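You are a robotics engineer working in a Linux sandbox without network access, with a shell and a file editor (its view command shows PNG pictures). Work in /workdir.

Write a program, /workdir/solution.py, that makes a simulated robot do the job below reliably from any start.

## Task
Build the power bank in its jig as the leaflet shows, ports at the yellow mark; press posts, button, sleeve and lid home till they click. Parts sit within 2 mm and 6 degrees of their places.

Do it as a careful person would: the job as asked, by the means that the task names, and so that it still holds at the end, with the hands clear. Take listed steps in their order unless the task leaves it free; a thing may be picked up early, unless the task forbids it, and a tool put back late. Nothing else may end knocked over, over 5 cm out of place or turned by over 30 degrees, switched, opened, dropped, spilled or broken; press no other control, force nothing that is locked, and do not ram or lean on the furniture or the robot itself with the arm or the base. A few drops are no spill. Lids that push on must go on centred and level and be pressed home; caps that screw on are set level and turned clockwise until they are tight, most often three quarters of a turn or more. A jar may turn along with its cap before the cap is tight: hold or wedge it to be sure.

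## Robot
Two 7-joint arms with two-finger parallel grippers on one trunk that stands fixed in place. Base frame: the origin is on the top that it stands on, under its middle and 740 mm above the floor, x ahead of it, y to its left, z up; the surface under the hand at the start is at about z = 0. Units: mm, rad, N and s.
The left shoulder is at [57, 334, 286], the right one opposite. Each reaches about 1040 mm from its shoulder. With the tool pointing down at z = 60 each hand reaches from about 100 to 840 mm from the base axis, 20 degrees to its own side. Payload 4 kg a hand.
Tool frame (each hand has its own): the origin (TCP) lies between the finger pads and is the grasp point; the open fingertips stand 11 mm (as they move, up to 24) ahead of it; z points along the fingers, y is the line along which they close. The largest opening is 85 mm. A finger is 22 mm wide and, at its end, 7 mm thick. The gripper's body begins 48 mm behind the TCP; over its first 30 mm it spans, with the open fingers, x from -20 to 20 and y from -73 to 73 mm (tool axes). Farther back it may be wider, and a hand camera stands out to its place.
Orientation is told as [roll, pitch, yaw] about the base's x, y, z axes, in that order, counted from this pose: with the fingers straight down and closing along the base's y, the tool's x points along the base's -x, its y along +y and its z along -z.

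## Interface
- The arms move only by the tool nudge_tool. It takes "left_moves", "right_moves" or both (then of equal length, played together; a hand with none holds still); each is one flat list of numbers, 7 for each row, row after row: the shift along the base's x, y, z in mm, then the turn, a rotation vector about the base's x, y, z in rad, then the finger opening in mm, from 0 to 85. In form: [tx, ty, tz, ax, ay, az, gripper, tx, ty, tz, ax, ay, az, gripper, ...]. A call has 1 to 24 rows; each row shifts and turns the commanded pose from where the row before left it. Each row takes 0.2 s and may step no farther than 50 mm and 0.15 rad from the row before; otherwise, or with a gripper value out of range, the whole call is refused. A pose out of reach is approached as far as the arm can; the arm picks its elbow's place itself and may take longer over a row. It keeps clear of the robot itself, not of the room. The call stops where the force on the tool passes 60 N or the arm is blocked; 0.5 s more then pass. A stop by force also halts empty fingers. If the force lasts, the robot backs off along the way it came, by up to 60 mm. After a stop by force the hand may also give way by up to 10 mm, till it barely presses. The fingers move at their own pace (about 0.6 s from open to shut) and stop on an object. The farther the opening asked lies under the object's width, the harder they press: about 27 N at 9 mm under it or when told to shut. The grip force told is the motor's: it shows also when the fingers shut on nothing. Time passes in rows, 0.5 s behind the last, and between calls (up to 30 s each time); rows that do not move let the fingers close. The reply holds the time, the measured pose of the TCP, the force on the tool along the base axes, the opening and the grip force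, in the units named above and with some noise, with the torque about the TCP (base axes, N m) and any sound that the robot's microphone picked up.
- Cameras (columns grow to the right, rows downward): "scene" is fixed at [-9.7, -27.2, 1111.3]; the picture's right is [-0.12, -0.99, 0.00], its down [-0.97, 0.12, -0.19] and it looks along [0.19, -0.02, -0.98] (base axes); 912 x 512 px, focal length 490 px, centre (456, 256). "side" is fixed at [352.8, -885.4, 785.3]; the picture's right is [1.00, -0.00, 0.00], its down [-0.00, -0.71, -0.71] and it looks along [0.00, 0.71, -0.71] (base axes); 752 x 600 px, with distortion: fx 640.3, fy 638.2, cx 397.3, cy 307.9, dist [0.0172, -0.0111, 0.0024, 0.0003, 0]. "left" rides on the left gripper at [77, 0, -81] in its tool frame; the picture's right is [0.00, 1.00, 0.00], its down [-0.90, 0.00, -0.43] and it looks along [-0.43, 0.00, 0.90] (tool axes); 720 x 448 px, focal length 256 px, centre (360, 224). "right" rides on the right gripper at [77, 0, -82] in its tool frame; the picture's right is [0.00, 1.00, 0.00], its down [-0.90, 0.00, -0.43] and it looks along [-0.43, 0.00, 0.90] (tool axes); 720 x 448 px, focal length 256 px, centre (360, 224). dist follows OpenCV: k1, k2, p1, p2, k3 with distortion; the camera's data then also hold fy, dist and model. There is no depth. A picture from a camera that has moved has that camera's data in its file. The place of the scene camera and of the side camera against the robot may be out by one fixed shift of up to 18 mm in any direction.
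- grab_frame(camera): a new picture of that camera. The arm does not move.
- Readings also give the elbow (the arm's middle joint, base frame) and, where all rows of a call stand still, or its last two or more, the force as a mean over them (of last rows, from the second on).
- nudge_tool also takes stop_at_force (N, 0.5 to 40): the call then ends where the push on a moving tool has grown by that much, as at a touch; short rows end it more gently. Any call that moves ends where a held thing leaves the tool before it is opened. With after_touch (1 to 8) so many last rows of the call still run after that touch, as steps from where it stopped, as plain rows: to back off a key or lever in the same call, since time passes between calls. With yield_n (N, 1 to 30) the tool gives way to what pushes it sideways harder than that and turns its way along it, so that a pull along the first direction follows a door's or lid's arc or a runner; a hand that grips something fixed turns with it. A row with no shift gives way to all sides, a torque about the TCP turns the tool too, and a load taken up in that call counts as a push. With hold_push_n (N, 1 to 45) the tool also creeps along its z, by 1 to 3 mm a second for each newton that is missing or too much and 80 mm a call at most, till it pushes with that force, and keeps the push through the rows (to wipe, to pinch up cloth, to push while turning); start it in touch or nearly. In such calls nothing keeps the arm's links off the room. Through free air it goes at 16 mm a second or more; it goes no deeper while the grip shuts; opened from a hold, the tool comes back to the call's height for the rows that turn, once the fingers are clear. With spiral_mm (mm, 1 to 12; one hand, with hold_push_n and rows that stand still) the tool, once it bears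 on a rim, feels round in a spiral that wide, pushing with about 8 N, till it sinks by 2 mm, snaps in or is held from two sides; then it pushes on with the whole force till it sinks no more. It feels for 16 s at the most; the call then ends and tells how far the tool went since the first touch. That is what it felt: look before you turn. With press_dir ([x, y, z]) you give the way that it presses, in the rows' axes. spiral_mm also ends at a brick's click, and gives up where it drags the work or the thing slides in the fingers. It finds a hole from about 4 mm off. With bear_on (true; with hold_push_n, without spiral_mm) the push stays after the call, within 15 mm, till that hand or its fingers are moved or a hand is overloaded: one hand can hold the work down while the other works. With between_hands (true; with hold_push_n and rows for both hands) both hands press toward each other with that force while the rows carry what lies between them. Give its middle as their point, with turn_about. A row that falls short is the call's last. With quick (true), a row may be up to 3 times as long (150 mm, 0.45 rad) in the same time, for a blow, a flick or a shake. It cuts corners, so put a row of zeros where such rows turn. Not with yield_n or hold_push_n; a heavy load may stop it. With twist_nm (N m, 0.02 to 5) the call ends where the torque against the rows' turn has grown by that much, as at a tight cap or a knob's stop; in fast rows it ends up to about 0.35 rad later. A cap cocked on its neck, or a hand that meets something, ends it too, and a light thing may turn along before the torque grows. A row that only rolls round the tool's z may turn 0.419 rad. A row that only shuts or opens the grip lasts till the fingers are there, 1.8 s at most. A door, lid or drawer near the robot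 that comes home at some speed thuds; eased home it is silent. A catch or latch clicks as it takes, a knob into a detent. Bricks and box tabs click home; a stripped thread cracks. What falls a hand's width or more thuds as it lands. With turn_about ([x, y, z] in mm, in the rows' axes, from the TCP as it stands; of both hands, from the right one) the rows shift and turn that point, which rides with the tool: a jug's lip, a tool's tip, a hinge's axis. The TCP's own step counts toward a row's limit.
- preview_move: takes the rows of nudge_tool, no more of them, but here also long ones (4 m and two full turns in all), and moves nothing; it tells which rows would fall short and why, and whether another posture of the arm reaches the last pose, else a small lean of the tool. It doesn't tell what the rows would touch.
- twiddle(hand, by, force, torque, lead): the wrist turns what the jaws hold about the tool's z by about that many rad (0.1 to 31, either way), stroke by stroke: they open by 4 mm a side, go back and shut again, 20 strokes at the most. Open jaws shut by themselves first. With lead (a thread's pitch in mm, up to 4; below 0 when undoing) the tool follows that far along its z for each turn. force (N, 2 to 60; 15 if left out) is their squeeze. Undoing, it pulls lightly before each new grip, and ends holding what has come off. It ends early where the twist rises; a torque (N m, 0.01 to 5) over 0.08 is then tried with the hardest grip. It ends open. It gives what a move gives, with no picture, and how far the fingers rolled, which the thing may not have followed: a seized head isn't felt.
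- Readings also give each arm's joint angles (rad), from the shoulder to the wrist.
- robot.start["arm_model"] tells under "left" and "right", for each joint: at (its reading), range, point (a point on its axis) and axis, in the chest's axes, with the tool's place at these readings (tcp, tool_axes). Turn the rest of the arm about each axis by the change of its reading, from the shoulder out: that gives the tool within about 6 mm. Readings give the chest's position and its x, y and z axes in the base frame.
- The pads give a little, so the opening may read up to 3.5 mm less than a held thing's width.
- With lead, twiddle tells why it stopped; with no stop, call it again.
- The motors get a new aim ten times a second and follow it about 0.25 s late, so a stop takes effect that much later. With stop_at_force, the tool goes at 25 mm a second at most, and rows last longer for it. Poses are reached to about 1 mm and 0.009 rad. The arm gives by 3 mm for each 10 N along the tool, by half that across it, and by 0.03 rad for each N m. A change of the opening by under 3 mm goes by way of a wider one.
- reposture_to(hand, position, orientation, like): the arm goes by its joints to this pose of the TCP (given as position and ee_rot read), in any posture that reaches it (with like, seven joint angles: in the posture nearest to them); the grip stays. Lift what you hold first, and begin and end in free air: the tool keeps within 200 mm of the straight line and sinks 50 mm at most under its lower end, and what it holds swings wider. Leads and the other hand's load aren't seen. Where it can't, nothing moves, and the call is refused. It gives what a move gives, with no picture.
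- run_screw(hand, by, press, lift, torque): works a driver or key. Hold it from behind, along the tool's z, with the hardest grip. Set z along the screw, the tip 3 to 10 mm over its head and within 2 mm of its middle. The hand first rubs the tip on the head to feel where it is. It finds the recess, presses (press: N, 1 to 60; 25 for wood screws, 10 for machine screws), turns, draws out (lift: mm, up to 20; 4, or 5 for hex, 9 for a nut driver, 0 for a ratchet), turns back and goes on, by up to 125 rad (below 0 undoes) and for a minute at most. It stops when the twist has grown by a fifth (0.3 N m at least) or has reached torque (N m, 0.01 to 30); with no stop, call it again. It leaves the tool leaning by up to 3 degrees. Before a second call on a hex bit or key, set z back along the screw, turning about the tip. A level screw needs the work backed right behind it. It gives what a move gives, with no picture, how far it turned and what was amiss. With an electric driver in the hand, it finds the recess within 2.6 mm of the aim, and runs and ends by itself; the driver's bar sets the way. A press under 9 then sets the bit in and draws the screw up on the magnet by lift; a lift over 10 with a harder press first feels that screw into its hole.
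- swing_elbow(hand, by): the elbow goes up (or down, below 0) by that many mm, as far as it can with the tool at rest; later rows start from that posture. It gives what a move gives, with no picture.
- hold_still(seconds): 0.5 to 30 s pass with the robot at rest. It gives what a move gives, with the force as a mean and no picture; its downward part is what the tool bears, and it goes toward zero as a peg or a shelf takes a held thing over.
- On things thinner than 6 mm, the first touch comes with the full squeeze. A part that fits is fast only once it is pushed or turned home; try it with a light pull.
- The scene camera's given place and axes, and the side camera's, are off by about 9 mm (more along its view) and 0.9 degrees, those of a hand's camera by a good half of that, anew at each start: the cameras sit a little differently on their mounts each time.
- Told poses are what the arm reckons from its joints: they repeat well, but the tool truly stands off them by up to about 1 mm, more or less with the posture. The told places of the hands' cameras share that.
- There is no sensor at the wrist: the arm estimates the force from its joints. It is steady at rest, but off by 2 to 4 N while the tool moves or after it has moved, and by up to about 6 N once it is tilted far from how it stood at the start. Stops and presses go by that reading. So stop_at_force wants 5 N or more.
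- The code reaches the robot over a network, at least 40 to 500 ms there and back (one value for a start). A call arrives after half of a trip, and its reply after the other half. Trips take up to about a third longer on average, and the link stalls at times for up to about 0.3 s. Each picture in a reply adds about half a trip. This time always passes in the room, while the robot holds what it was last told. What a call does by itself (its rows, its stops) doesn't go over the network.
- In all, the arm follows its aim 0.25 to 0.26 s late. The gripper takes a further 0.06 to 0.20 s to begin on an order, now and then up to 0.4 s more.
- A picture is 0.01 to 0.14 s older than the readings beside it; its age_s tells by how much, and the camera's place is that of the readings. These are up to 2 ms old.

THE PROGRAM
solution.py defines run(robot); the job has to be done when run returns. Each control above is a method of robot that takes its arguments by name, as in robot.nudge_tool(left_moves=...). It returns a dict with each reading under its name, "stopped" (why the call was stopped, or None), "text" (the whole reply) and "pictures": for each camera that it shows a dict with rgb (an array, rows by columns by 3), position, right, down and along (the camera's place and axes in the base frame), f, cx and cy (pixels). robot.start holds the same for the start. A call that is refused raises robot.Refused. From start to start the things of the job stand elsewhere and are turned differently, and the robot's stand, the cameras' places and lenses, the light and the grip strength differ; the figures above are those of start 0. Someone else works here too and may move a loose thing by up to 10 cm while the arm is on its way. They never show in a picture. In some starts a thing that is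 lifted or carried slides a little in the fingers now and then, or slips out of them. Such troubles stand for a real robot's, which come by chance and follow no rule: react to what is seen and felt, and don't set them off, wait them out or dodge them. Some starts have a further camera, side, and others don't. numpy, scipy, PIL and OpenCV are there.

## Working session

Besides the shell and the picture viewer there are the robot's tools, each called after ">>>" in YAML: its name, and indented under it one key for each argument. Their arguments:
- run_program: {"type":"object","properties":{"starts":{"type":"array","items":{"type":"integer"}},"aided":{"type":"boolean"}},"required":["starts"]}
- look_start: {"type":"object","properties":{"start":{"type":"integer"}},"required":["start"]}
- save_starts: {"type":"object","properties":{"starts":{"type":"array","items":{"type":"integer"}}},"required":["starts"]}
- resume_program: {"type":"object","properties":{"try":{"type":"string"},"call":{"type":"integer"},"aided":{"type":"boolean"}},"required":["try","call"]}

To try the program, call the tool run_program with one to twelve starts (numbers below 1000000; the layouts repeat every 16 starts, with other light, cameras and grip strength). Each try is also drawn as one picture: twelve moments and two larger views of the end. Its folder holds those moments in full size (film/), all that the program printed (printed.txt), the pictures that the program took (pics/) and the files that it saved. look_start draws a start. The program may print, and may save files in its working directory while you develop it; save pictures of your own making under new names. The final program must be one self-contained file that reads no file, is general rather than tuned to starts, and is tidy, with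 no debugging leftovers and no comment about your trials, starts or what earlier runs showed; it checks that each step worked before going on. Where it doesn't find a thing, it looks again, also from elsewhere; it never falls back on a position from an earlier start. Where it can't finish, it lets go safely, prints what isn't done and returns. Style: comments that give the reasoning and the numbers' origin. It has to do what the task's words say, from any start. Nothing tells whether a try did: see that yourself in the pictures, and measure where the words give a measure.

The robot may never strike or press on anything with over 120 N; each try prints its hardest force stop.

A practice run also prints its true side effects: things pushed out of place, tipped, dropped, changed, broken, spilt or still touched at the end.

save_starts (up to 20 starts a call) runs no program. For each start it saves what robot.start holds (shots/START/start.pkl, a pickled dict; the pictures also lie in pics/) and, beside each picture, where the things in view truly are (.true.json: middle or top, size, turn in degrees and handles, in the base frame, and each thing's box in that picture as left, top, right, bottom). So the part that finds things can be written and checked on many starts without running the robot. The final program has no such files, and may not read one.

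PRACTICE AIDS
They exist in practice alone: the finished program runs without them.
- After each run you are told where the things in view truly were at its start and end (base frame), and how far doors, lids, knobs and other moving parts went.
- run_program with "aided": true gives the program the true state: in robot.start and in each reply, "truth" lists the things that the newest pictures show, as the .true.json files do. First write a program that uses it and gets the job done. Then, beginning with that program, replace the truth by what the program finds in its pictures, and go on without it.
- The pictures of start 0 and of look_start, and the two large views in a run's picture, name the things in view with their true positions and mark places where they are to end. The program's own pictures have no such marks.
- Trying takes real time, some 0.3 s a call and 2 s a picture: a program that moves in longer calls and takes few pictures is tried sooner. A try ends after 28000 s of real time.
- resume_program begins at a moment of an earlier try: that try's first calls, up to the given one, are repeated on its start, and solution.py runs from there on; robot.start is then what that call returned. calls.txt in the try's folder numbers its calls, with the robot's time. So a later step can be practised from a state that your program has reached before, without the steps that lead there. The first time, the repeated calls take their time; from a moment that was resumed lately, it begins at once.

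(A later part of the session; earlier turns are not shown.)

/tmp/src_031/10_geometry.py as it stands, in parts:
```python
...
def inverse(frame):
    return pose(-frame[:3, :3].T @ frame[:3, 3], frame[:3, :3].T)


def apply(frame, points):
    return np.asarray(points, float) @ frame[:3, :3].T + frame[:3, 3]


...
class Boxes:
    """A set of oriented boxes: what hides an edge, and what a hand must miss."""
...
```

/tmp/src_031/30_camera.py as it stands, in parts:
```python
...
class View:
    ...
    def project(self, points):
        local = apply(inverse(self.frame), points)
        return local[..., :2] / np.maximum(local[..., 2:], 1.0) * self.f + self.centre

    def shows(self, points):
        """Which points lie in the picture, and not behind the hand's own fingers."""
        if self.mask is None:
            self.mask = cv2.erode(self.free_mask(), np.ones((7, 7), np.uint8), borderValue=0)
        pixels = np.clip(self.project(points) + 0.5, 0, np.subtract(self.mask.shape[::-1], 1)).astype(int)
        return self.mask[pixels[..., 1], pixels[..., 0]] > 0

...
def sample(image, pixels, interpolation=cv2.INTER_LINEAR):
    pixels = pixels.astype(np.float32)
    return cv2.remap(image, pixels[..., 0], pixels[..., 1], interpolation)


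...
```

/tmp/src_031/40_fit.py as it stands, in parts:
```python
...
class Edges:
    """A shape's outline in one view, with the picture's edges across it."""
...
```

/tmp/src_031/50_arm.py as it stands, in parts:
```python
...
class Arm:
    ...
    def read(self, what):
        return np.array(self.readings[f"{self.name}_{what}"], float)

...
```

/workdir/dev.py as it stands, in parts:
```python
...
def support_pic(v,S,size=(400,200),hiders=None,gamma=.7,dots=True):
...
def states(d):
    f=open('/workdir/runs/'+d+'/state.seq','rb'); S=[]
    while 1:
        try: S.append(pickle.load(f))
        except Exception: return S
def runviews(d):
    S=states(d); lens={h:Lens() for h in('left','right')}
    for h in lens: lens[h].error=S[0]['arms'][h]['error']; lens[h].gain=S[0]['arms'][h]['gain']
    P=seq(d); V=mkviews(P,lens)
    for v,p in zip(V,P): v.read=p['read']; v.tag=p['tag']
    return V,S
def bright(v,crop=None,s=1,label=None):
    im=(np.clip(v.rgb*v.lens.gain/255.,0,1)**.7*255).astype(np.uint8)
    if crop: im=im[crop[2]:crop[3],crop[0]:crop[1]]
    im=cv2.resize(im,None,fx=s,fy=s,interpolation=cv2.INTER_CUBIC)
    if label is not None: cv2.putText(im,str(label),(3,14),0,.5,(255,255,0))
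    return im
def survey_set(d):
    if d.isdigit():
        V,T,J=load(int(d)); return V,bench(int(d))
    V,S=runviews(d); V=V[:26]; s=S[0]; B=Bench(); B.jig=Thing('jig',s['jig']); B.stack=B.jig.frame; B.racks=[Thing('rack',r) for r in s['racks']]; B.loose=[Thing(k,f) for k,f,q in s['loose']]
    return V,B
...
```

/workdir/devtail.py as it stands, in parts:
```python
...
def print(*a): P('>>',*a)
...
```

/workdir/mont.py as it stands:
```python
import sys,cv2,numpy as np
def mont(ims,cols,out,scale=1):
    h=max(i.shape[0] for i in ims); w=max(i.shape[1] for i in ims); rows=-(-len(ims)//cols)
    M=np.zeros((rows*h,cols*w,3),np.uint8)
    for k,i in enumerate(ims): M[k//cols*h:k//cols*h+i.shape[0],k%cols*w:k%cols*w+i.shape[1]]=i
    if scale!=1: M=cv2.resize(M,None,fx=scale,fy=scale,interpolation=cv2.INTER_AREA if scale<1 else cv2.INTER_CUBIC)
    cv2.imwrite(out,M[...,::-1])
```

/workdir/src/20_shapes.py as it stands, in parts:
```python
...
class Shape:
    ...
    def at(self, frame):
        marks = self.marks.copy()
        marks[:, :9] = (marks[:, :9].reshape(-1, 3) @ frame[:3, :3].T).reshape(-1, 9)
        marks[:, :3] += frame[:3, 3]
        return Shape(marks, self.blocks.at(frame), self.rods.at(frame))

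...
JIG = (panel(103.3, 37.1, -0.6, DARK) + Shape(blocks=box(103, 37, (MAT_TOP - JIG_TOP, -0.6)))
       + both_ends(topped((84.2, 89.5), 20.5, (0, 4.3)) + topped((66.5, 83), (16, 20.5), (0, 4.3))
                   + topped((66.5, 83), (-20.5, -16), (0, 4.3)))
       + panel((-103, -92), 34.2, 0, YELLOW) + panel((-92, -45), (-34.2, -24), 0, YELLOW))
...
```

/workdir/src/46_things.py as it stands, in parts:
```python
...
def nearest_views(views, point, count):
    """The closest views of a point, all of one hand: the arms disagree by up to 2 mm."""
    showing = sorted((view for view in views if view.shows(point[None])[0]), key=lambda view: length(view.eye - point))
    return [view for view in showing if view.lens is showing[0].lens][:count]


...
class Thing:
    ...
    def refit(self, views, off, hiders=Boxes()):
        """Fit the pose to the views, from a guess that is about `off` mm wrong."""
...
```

View /tmp/a.png

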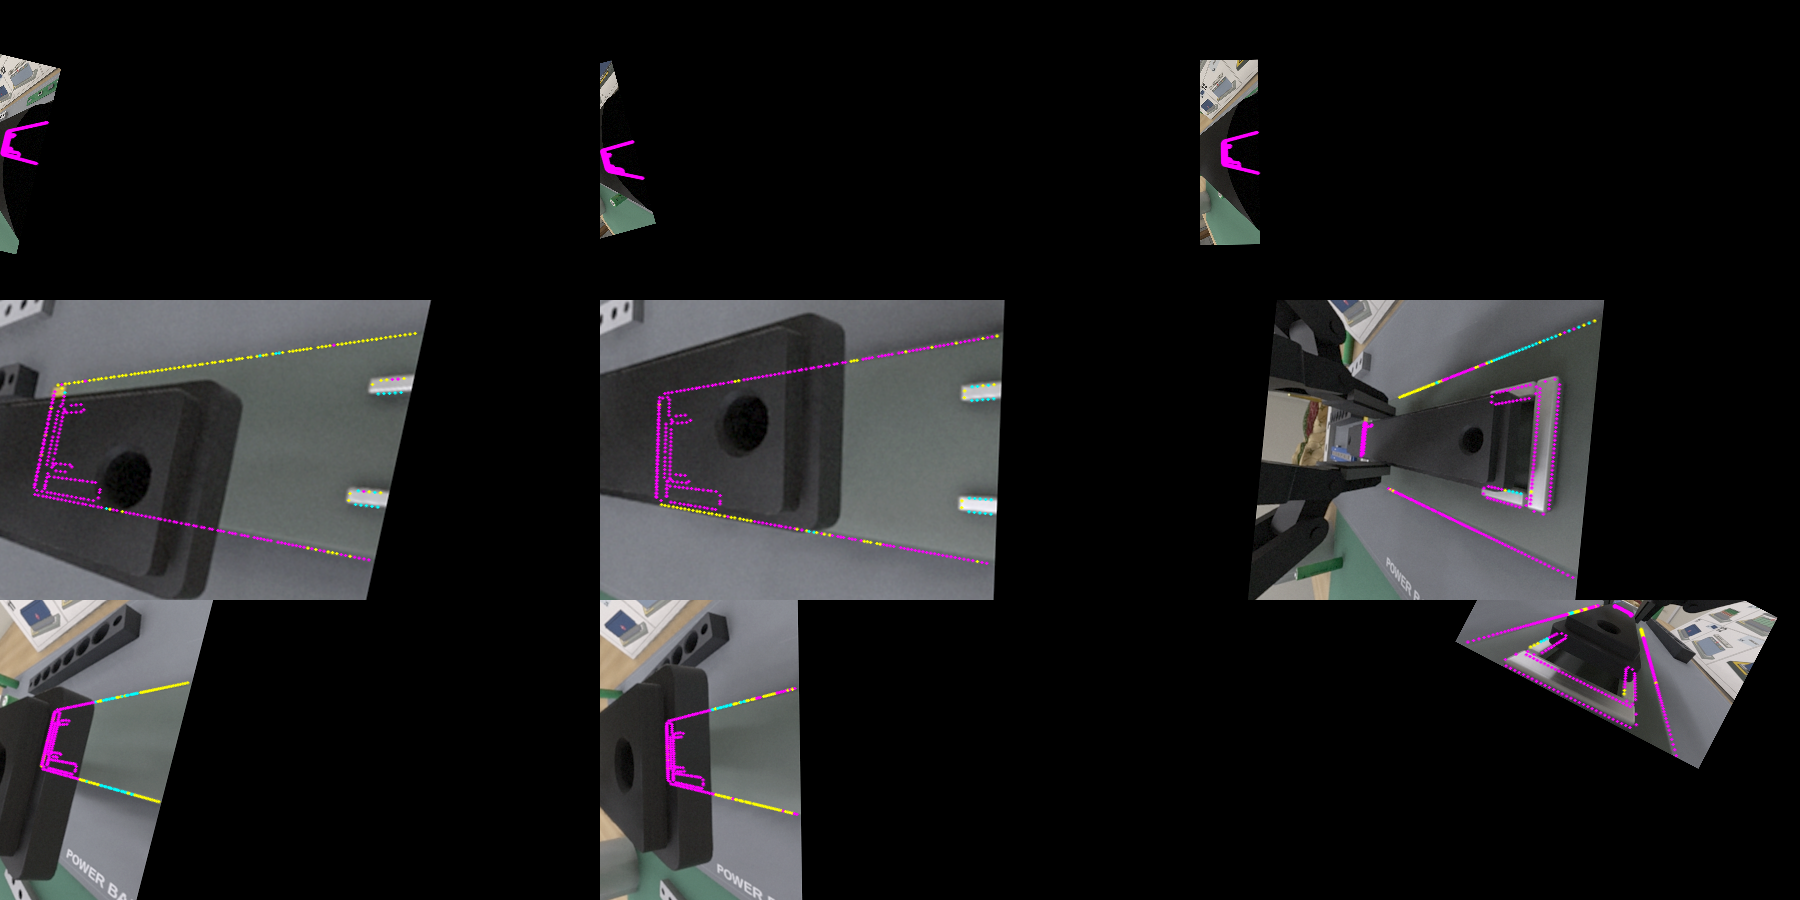

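```bash
cd /workdir; cat > t44.py <<'E'
exec(open('dev.py').read())
ims=[]
for d,ns in(('034_start126',(31,45,46)),('034_start135',(83,84,113)),('034_start123',(83,84,105))):
    V,S=runviews(d); J=S[0]['jig']
    for n in ns:
        v=V[n]; im=bright(v,label=f'{d} {n}')
        e=Edges(v,JIG.at(J),Boxes(),8)
        for q in e.pixel: cv2.circle(im,(int(q[0]*16),int(q[1]*16)),10,(255,0,255),-1,cv2.LINE_AA,4)
        ims.append(im)
mont(ims,3,'/tmp/a.png',.9)
E
python t44.py; for d in runs/03[34]_start*; do echo $d $(sed -n '/== foot/,/== post/p' $d/log.txt | grep -E "pick|stack|touch|MISS|>>" | cut -c1-60 | head -6 | tr '\n' ';'); done
```

```text
runs/033_start112 pick right [150 154 10] c6.1 g2.5 o14 q0.82; stack [-0.0 0.0 0.2|-1 0 0] q0.83; stack [0.1 0.1 0.0|-1 0 -1] q0.81; touch at 0.9 (aim -25.0) truth 330 -100 z0-10 y-90 t0;
runs/033_start113 pick right [243 241 11] c4.9 g0.8 o14 q0.80; stack [-0.2 0.2 0.8|0 0 -2] q0.69; stack [-0.1 0.1 0.2|0 0 -2] q0.63; touch at 1.1 (aim -25.0) truth 380 0 z0-11 y90 t0;
runs/033_start114 pick left [240 272 13] c6.1 g2.0 o9 q0.87; stack [0.7 0.5 -0.6|4 0 3] q0.64; stack [0.7 1.2 -1.0|3 0 3] q0.59; touch at 1.0 (aim -0.5) truth 329 50 z12-22 y-90 t0; stack [0.7 1.3 -1.0|3 0 2] q0.61; stack [0.7 1.1 -1.0|3 0 3] q0.60;
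runs/033_start115 pick right [290 221 12] c4.0 g0.0 o14 q0.90; stack [-0.4 0.1 0.7|0 0 -2] q0.72; stack [-0.5 0.1 0.7|0 0 -1] q0.68; touch at 1.1 (aim -25.0) truth 381 0 z0-10 y-90 t0;
runs/033_start118 pick right [206 201 10] c4.7 g0.8 o14 q0.85; stack [0.2 -0.4 0.5|1 0 0] q0.61; stack [-0.1 -0.2 0.8|1 0 -2] q0.59; touch at 0.5 (aim -25.0) truth 380 0 z0-12 y90 t1;
runs/033_start119 pick left [189 222 12] c5.6 g2.0 o14 q0.83; stack [0.5 1.1 -1.5|5 0 3] q0.66; stack [0.4 2.0 -1.4|2 1 2] q0.57; stack [0.3 1.2 -1.3|4 0 2] q0.55; touch at 3.2 (aim -0.5) truth 280 1 z10-21 y-90 t0; stack [0.4 1.2 -1.4|4 0 3] q0.49;
runs/033_start120 pick right [207 236 9] c5.2 g1.0 o14 q0.71; stack [-0.8 0.3 0.9|1 0 0] q0.74; stack [-0.9 0.2 0.9|1 0 0] q0.72; touch at 1.0 (aim -25.0) truth 380 0 z0-11 y90 t0;
runs/033_start121 pick left [638 319 4] c3.0 g0.0 o14 q0.68; stack [-0.1 -0.2 1.1|0 0 0] q0.73; stack [-0.0 -0.2 0.2|0 0 0] q0.66; touch at 0.7 (aim -25.0) truth 380 0 z0-10 y-90 t0;
runs/034_start116 pick right [291 221 12] c4.0 g0.0 o14 q0.87; stack [0.3 -0.1 0.4|0 0 0] q0.65; stack [0.2 -0.0 0.2|0 0 0] q0.66; touch at 1.0 (aim -0.5) truth 380 0 z12-23 y-90 t0; touch at 0.9 (aim -25.0) truth 380 1 z0-11 y-90 t0;
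runs/034_start117 pick right [195 14 4] c2.8 g0.0 o14 q0.77; stack [0.2 0.1 0.1|0 0 0] q0.63; stack [0.3 -0.0 0.3|0 0 0] q0.63; touch at 0.9 (aim -25.0) truth 380 1 z0-10 y90 t0;
runs/034_start122 pick right [141 60 4] c3.0 g0.0 o14 q0.78; stack [0.4 -0.1 0.5|0 0 -2] q0.66; stack [0.5 -0.4 0.0|-1 0 -2] q0.62; touch at 2.5 (aim -0.5) truth 330 -100 z12-23 y90 t0; touch at 1.3 (aim -25.0) truth 330 -100 z0-11 y90 t0;
runs/034_start123 pick left [189 272 12] c6.6 g3.1 o14 q0.69; stack [0.2 0.0 -1.4|0 0 -1] q0.62;>> foot: what is in the jig does not look as it was built; stack [-0.0 1.9 -1.3|0 0 -5] q0.65; stack [-0.5 1.9 -0.7|2 0 0] q0.55; touch at 0.2 (aim -25.0) truth 280 50 z0-10 y-90 t0;
runs/034_start124 pick left [213 287 13] c6.0 g2.0 o14 q0.81; stack [-0.7 -1.1 -0.7|4 1 7] q0.65; stack [-0.6 -0.1 -0.8|1 0 6] q0.58; touch at 3.9 (aim -0.5) truth 331 52 z11-22 y-90 t0; stack [-0.7 -0.2 -0.7|0 1 5] q0.57; touch at 1.8 (aim -0.5) truth 331 52 z8-22 y-90 t2;
runs/034_start125 pick left [243 335 11] c5.3 g2.0 o14 q0.81; stack [0.7 0.5 0.9|-1 0 -1] q0.83; stack [0.4 -0.3 0.5|0 0 0] q0.61; touch at 0.7 (aim -25.0) truth 381 -1 z0-10 y90 t1;
runs/034_start126 pick left [177 249 10] c10.8 g4.6 o14 q0.87;>> foot: what is in the jig does not look as it was built;>> foot: what is in the jig does not look as it was built;>> foot: what is in the jig does not look as it was built; pick left [170 180 4] c5.4 g2.0 o9 q0.76; stack [-0.6 1.0 -0.3|1 0 1] q0.68;
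runs/034_start127 pick right [249 76 12] c3.2 g0.0 o14 q0.86; stack [-0.5 -0.1 0.7|1 0 0] q0.67; stack [-0.6 0.1 1.0|2 0 0] q0.63; touch at 0.5 (aim -25.0) truth 380 1 z0-10 y90 t0;
runs/034_start129 pick right [243 241 11] c4.9 g0.8 o14 q0.84; stack [-0.3 0.1 1.4|0 0 0] q0.63; stack [-0.4 0.2 1.1|0 0 0] q0.62; touch at 0.4 (aim -25.0) truth 380 0 z0-10 y90 t0;
runs/034_start131 pick right [291 221 12] c4.0 g0.0 o14 q0.87; stack [-0.1 0.1 1.6|0 0 -1] q0.63; stack [-0.1 0.2 0.7|0 0 -1] q0.62; touch at -0.2 (aim -25.0) truth 380 0 z0-10 y-90 t0;
runs/034_start134 pick right [205 202 9] c4.7 g0.8 o14 q0.86;>> foot: the foot has slipped out of the fingers; on stack None; pick right [206 193 10] c3.9 g0.0 o14 q0.86; stack [-0.3 -0.4 0.2|1 0 0] q0.70; stack [-0.2 -0.6 -0.0|0 0 -2] q0.63;
runs/034_start135 pick left [191 222 12] c5.6 g2.0 o14 q0.79; stack [1.2 0.9 -0.7|5 0 1] q0.60; stack [1.2 1.8 -0.9|4 0 2] q0.50; stack [1.1 1.6 -0.8|3 1 1] q0.53; touch at 2.9 (aim -0.5) truth 281 1 z12-22 y-90 t0; stack [1.1 1.7 -0.8|3 1 1] q0.55;
```

View /tmp/a.png

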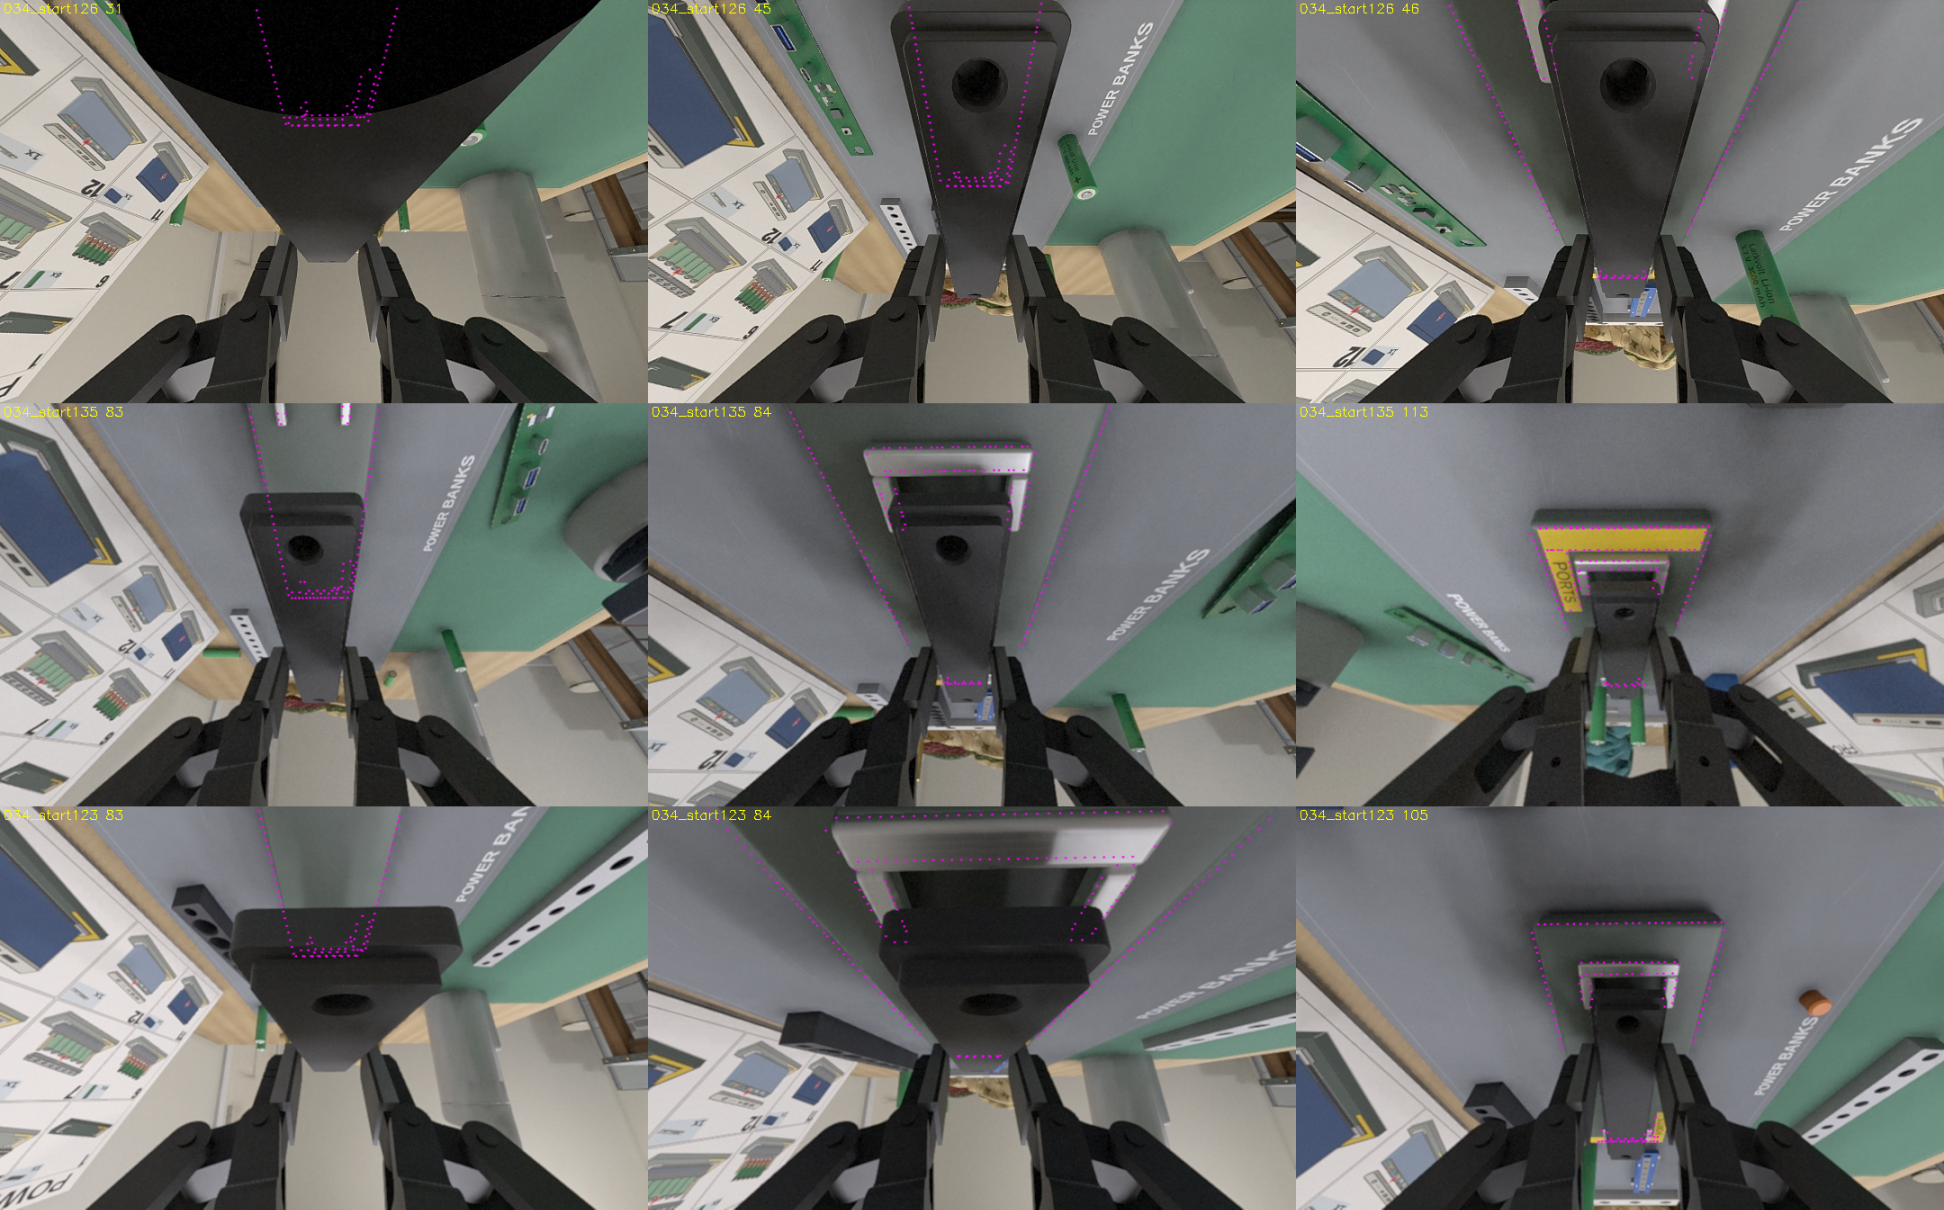

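```bash
cd /workdir; cat > t45.py <<'E'
exec(open('dev.py').read())
from collections import defaultdict
R=defaultdict(list)
for d in sorted(glob.glob('runs/02[2-9]_start*')+glob.glob('runs/03*_start*')):
    if not os.path.exists(d+'/state.seq'): continue
    S=states(d[5:]); cur=None
    G=defaultdict(list)
    for s in S:
        if s['what']=='stack':
            a=[a for a in s['arms'].values() if a['held']]
            if not a: continue
            t=inverse(a[0]['grip']); lean=np.arcsin(t[2,0])
            G[s['todo'],a[0]['held'],round(lean*4)/4].append(s['n'])
    for (t,k,l),ns in G.items(): R[k,l].append(len(ns)-1)
for k in sorted(R): print(k,len(R[k]),dict(sorted(Counter(R[k]).items())))
E
python t45.py
```

```text
('board', -0.5) 4 {1: 4}
('board', -0.25) 6 {1: 6}
('board', 0.0) 15 {1: 15}
('board', 0.25) 1 {1: 1}
('button', -0.25) 2 {1: 2}
('button', 0.0) 19 {1: 18, 25: 1}
('cell', -0.5) 23 {1: 23}
('cell', -0.25) 8 {1: 8}
('cell', 0.0) 143 {1: 140, 2: 1, 3: 1, 47: 1}
('deep spacer', -0.25) 2 {1: 2}
('deep spacer', 0.0) 26 {1: 26}
('deep spacer', 0.25) 2 {1: 2}
('foot', -0.75) 1 {0: 1}
('foot', -0.5) 6 {1: 2, 2: 1, 3: 1, 4: 1, 12: 1}
('foot', -0.25) 5 {1: 5}
('foot', 0.0) 23 {1: 21, 4: 2}
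('lid', -0.25) 3 {1: 3}
('lid', 0.0) 12 {1: 12}
('lid', 0.25) 1 {1: 1}
('minus rail', 0.0) 30 {1: 30}
('plus rail', -0.75) 4 {1: 4}
('plus rail', -0.5) 2 {1: 2}
('plus rail', -0.25) 2 {1: 2}
('plus rail', 0.0) 17 {1: 15, 3: 2}
('post', -0.25) 1 {1: 1}
('post', 0.0) 68 {1: 63, 2: 1, 3: 4}
('shallow spacer', -0.5) 1 {1: 1}
('shallow spacer', -0.25) 1 {1: 1}
('shallow spacer', 0.0) 24 {1: 24}
('shallow spacer', 0.25) 1 {1: 1}
('sleeve', 0.0) 18 {1: 17, 3: 1}
```

```bash
cd /workdir; cat ed.py; cat > t46.py <<'E'
exec(open('dev.py').read())
ims=[]
for d in ('034_start123','034_start135','034_start126','034_start116'):
    V,B=survey_set(d); t=[t for t in B.loose if t.kind=='board'][0]
    near=nearest_views(V,t.middle,5); t.refit(near,2); print(d,t.middle,t.share,[round(Thing('board',t.frame).refit([v],1).share,2) for v in near])
    ims+=[support_pic(v,t.shape.at(t.frame),size=(620,170),dots=k) for k in (False,True) for v in near[:3]]
mont(ims,3,'/tmp/a.png')
E
python t46.py
```

```text
def sub(f,*pairs):
    import glob
    f=glob.glob('/workdir/src/'+f+'_*')[0] if f.isdigit() else f
    s=open(f).read()
    for a,b in zip(pairs[::2],pairs[1::2]):
        assert a in s,(f,a); s=s.replace(a,b)
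    open(f,'w').write(s)
034_start123 [ 257.55 -172.33   21.4 ] 0.4320826850601736 [np.float64(0.43), np.float64(0.42), np.float64(0.42), np.float64(0.46), np.float64(0.4)]
034_start135 [132.82 -57.4   11.38] 0.3666998762288738 [np.float64(0.36), np.float64(0.36), np.float64(0.39), np.float64(0.37), np.float64(0.33)]
034_start126 [447.07  38.9   13.32] 0.5812583186112347 [np.float64(0.69), np.float64(0.64), np.float64(0.47), np.float64(0.64), np.float64(0.65)]
034_start116 [262.63 -54.93  13.75] 0.5630336494234536 [np.float64(0.63), np.float64(0.53), np.float64(0.61), np.float64(0.57), np.float64(0.45)]
```

View /tmp/a.png

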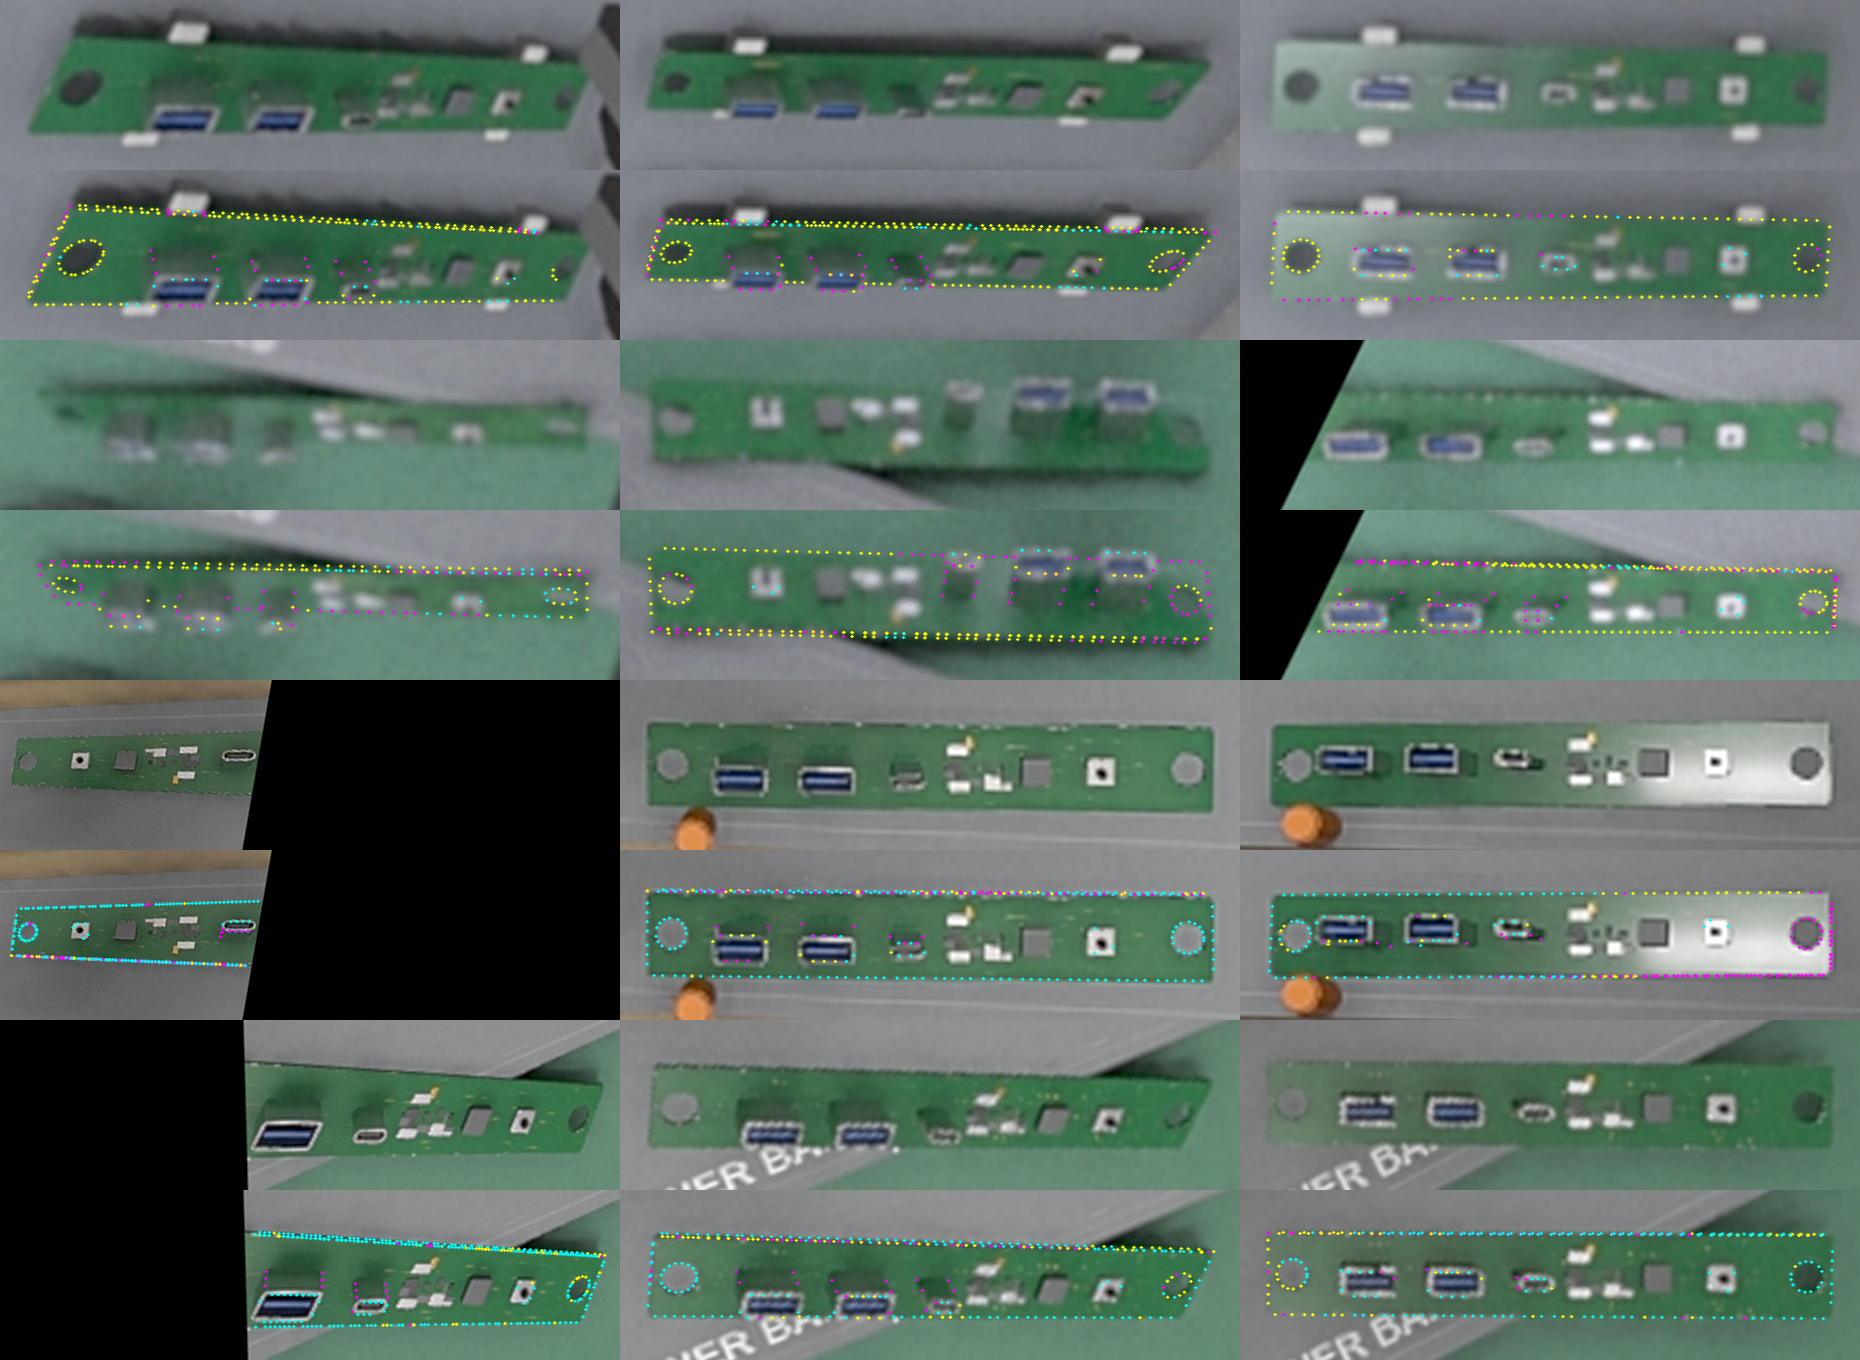

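```bash
cd /workdir; cat > t47.py <<'E'
exec(open('dev.py').read())
SETS={}
for d in sorted(glob.glob('runs/03[34]_start*')+glob.glob('runs/02[568]_start*')):
    d=d[5:]
    try: V,B=survey_set(d)
    except Exception as e: continue
    SETS[d]=(V,B); out=[]
    for kind,pts in(('board',[(x,y,1.4) for x in range(-65,70,10) for y in(-8,8)]),('cell',[(0,0,z) for z in range(20,50,5)])):
        c=[]
        for t in B.loose:
            if t.kind==kind:
                for v in nearest_views(V,t.middle,5):
                    c.append(sample(v.rgb,v.project(apply(t.frame,pts))[None])[0]*v.lens.gain)
        if c: c=np.concatenate(c)+12; out.append(np.median(np.log(c[:,[0,2]]/c[:,1:2]),axis=0))
    g=[]
    for h in('left','right'):
        c=np.concatenate([sample(v.rgb,v.project(p)[None])[0][v.shows(p)]*v.lens.gain for v in V if v.h==h for p in [apply(B.jig.frame,[(x,y,-14) for x in range(-300,300,40) for y in(-100,-60,60,100)])]])+12
        g.append(np.median(np.log(c[:,[0,2]]/c[:,1:2]),axis=0))
    print(d,*out,'mat',*g,[round(float(s[2]),2) for s in states(d)[0]['loose'] if s[0]=='board'])
E
time python t47.py
```

```text
025_start64 [-0.41 -0.36] [-0.57 -0.48] mat [-0.    0.01] [-0.    0.01] [0.6]
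025_start65 [-0.75 -0.49] [-0.55 -0.52] mat [ 0. -0.] [-0.    0.02] [0.65]
025_start69 [-0.58 -0.45] [-0.52 -0.52] mat [-0.    0.01] [0.   0.01] [0.61]
025_start70 [-0.55 -0.42] [-0.64 -0.49] mat [0. 0.] [-0.01  0.01] [0.78]
025_start72 [-0.1  -0.09] [-0.54 -0.4 ] mat [-0.01  0.01] [-0.    0.01] [0.5]
025_start73 [-0.26 -0.2 ] [-0.54 -0.53] mat [-0.  0.] [-0. -0.] [0.58]
025_start74 [-0.63 -0.45] [-0.58 -0.54] mat [-0.    0.01] [-0.    0.01] [0.71]
025_start79 [-0.39 -0.3 ] [-0.57 -0.54] mat [-0.01  0.01] [0.   0.01] [0.63]
028_start102 [-0.55 -0.42] [-0.65 -0.5 ] mat [-0.01  0.02] [-0.    0.01] [0.8]
028_start105 [-0.26 -0.21] [-0.57 -0.53] mat [-0.01  0.  ] [-0.01  0.01] [0.56]
028_start111 [-0.35 -0.27] [-0.57 -0.51] mat [-0.01  0.02] [-0.    0.01] [0.55]
028_start70 [-0.55 -0.42] [-0.64 -0.49] mat [0. 0.] [-0.01  0.01] [0.78]
033_start112 [-0.41 -0.38] [-0.56 -0.48] mat [-0.01  0.01] [-0.    0.01] [0.55]
033_start113 [-0.6 -0.5] [-0.51 -0.49] mat [0.   0.01] [-0.01  0.01] [0.59]
033_start114 [-0.48 -0.36] [-0.5  -0.47] mat [-0.01  0.02] [-0.01  0.01] [0.55]
033_start115 [-0.59 -0.45] [-0.54 -0.53] mat [-0.    0.01] [-0.    0.01] [0.62]
033_start118 [-0.47 -0.41] [-0.59 -0.46] mat [-0.01  0.02] [-0.01  0.02] [0.66]
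033_start119 [-0.48 -0.34] [-0.64 -0.52] mat [-0.01  0.01] [-0.01  0.02] [0.47]
033_start120 [-0.14 -0.11] [-0.6  -0.45] mat [-0.    0.01] [-0.    0.01] [0.48]
033_start121 [-0.3  -0.23] [-0.52 -0.52] mat [-0.  0.] [-0.  0.] [0.52]
034_start116 [-0.37 -0.31] [-0.51 -0.56] mat [-0.  0.] [-0.    0.01] [0.56]
034_start117 [-0.54 -0.41] [-0.55 -0.5 ] mat [-0.01  0.01] [-0.    0.01] [0.58]
034_start122 [-0.56 -0.46] [-0.61 -0.55] mat [-0.01  0.01] [-0.    0.02] [0.61]
034_start123 [-0.68 -0.39] [-0.55 -0.48] mat [-0.02  0.07] [-0.03  0.07] [0.42]
034_start124 [-0.69 -0.45] [-0.47 -0.46] mat [-0.01  0.01] [0.   0.02] [0.52]
034_start125 [-0.59 -0.41] [-0.57 -0.51] mat [-0.01  0.03] [-0.    0.01] [0.57]
034_start126 [-0.49 -0.39] [-0.47 -0.51] mat [-0.01  0.02] [-0.01  0.02] [0.58]
034_start127 [-0.36 -0.3 ] [-0.6  -0.55] mat [-0.    0.01] [0.   0.01] [0.59]
034_start129 [-0.67 -0.49] [-0.54 -0.52] mat [-0.    0.01] [-0.    0.01] [0.63]
034_start131 [-0.52 -0.42] [-0.58 -0.58] mat [-0.01  0.02] [-0.    0.01] [0.57]
034_start134 [-0.58 -0.45] [-0.65 -0.5 ] mat [-0.01  0.01] [-0.    0.01] [0.74]
034_start135 [-0.43 -0.25] [-0.67 -0.48] mat [-0.02  0.06] [-0.02  0.06] [0.37]
real	0m45.775s
user	0m43.132s
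sys	0m2.720s
```

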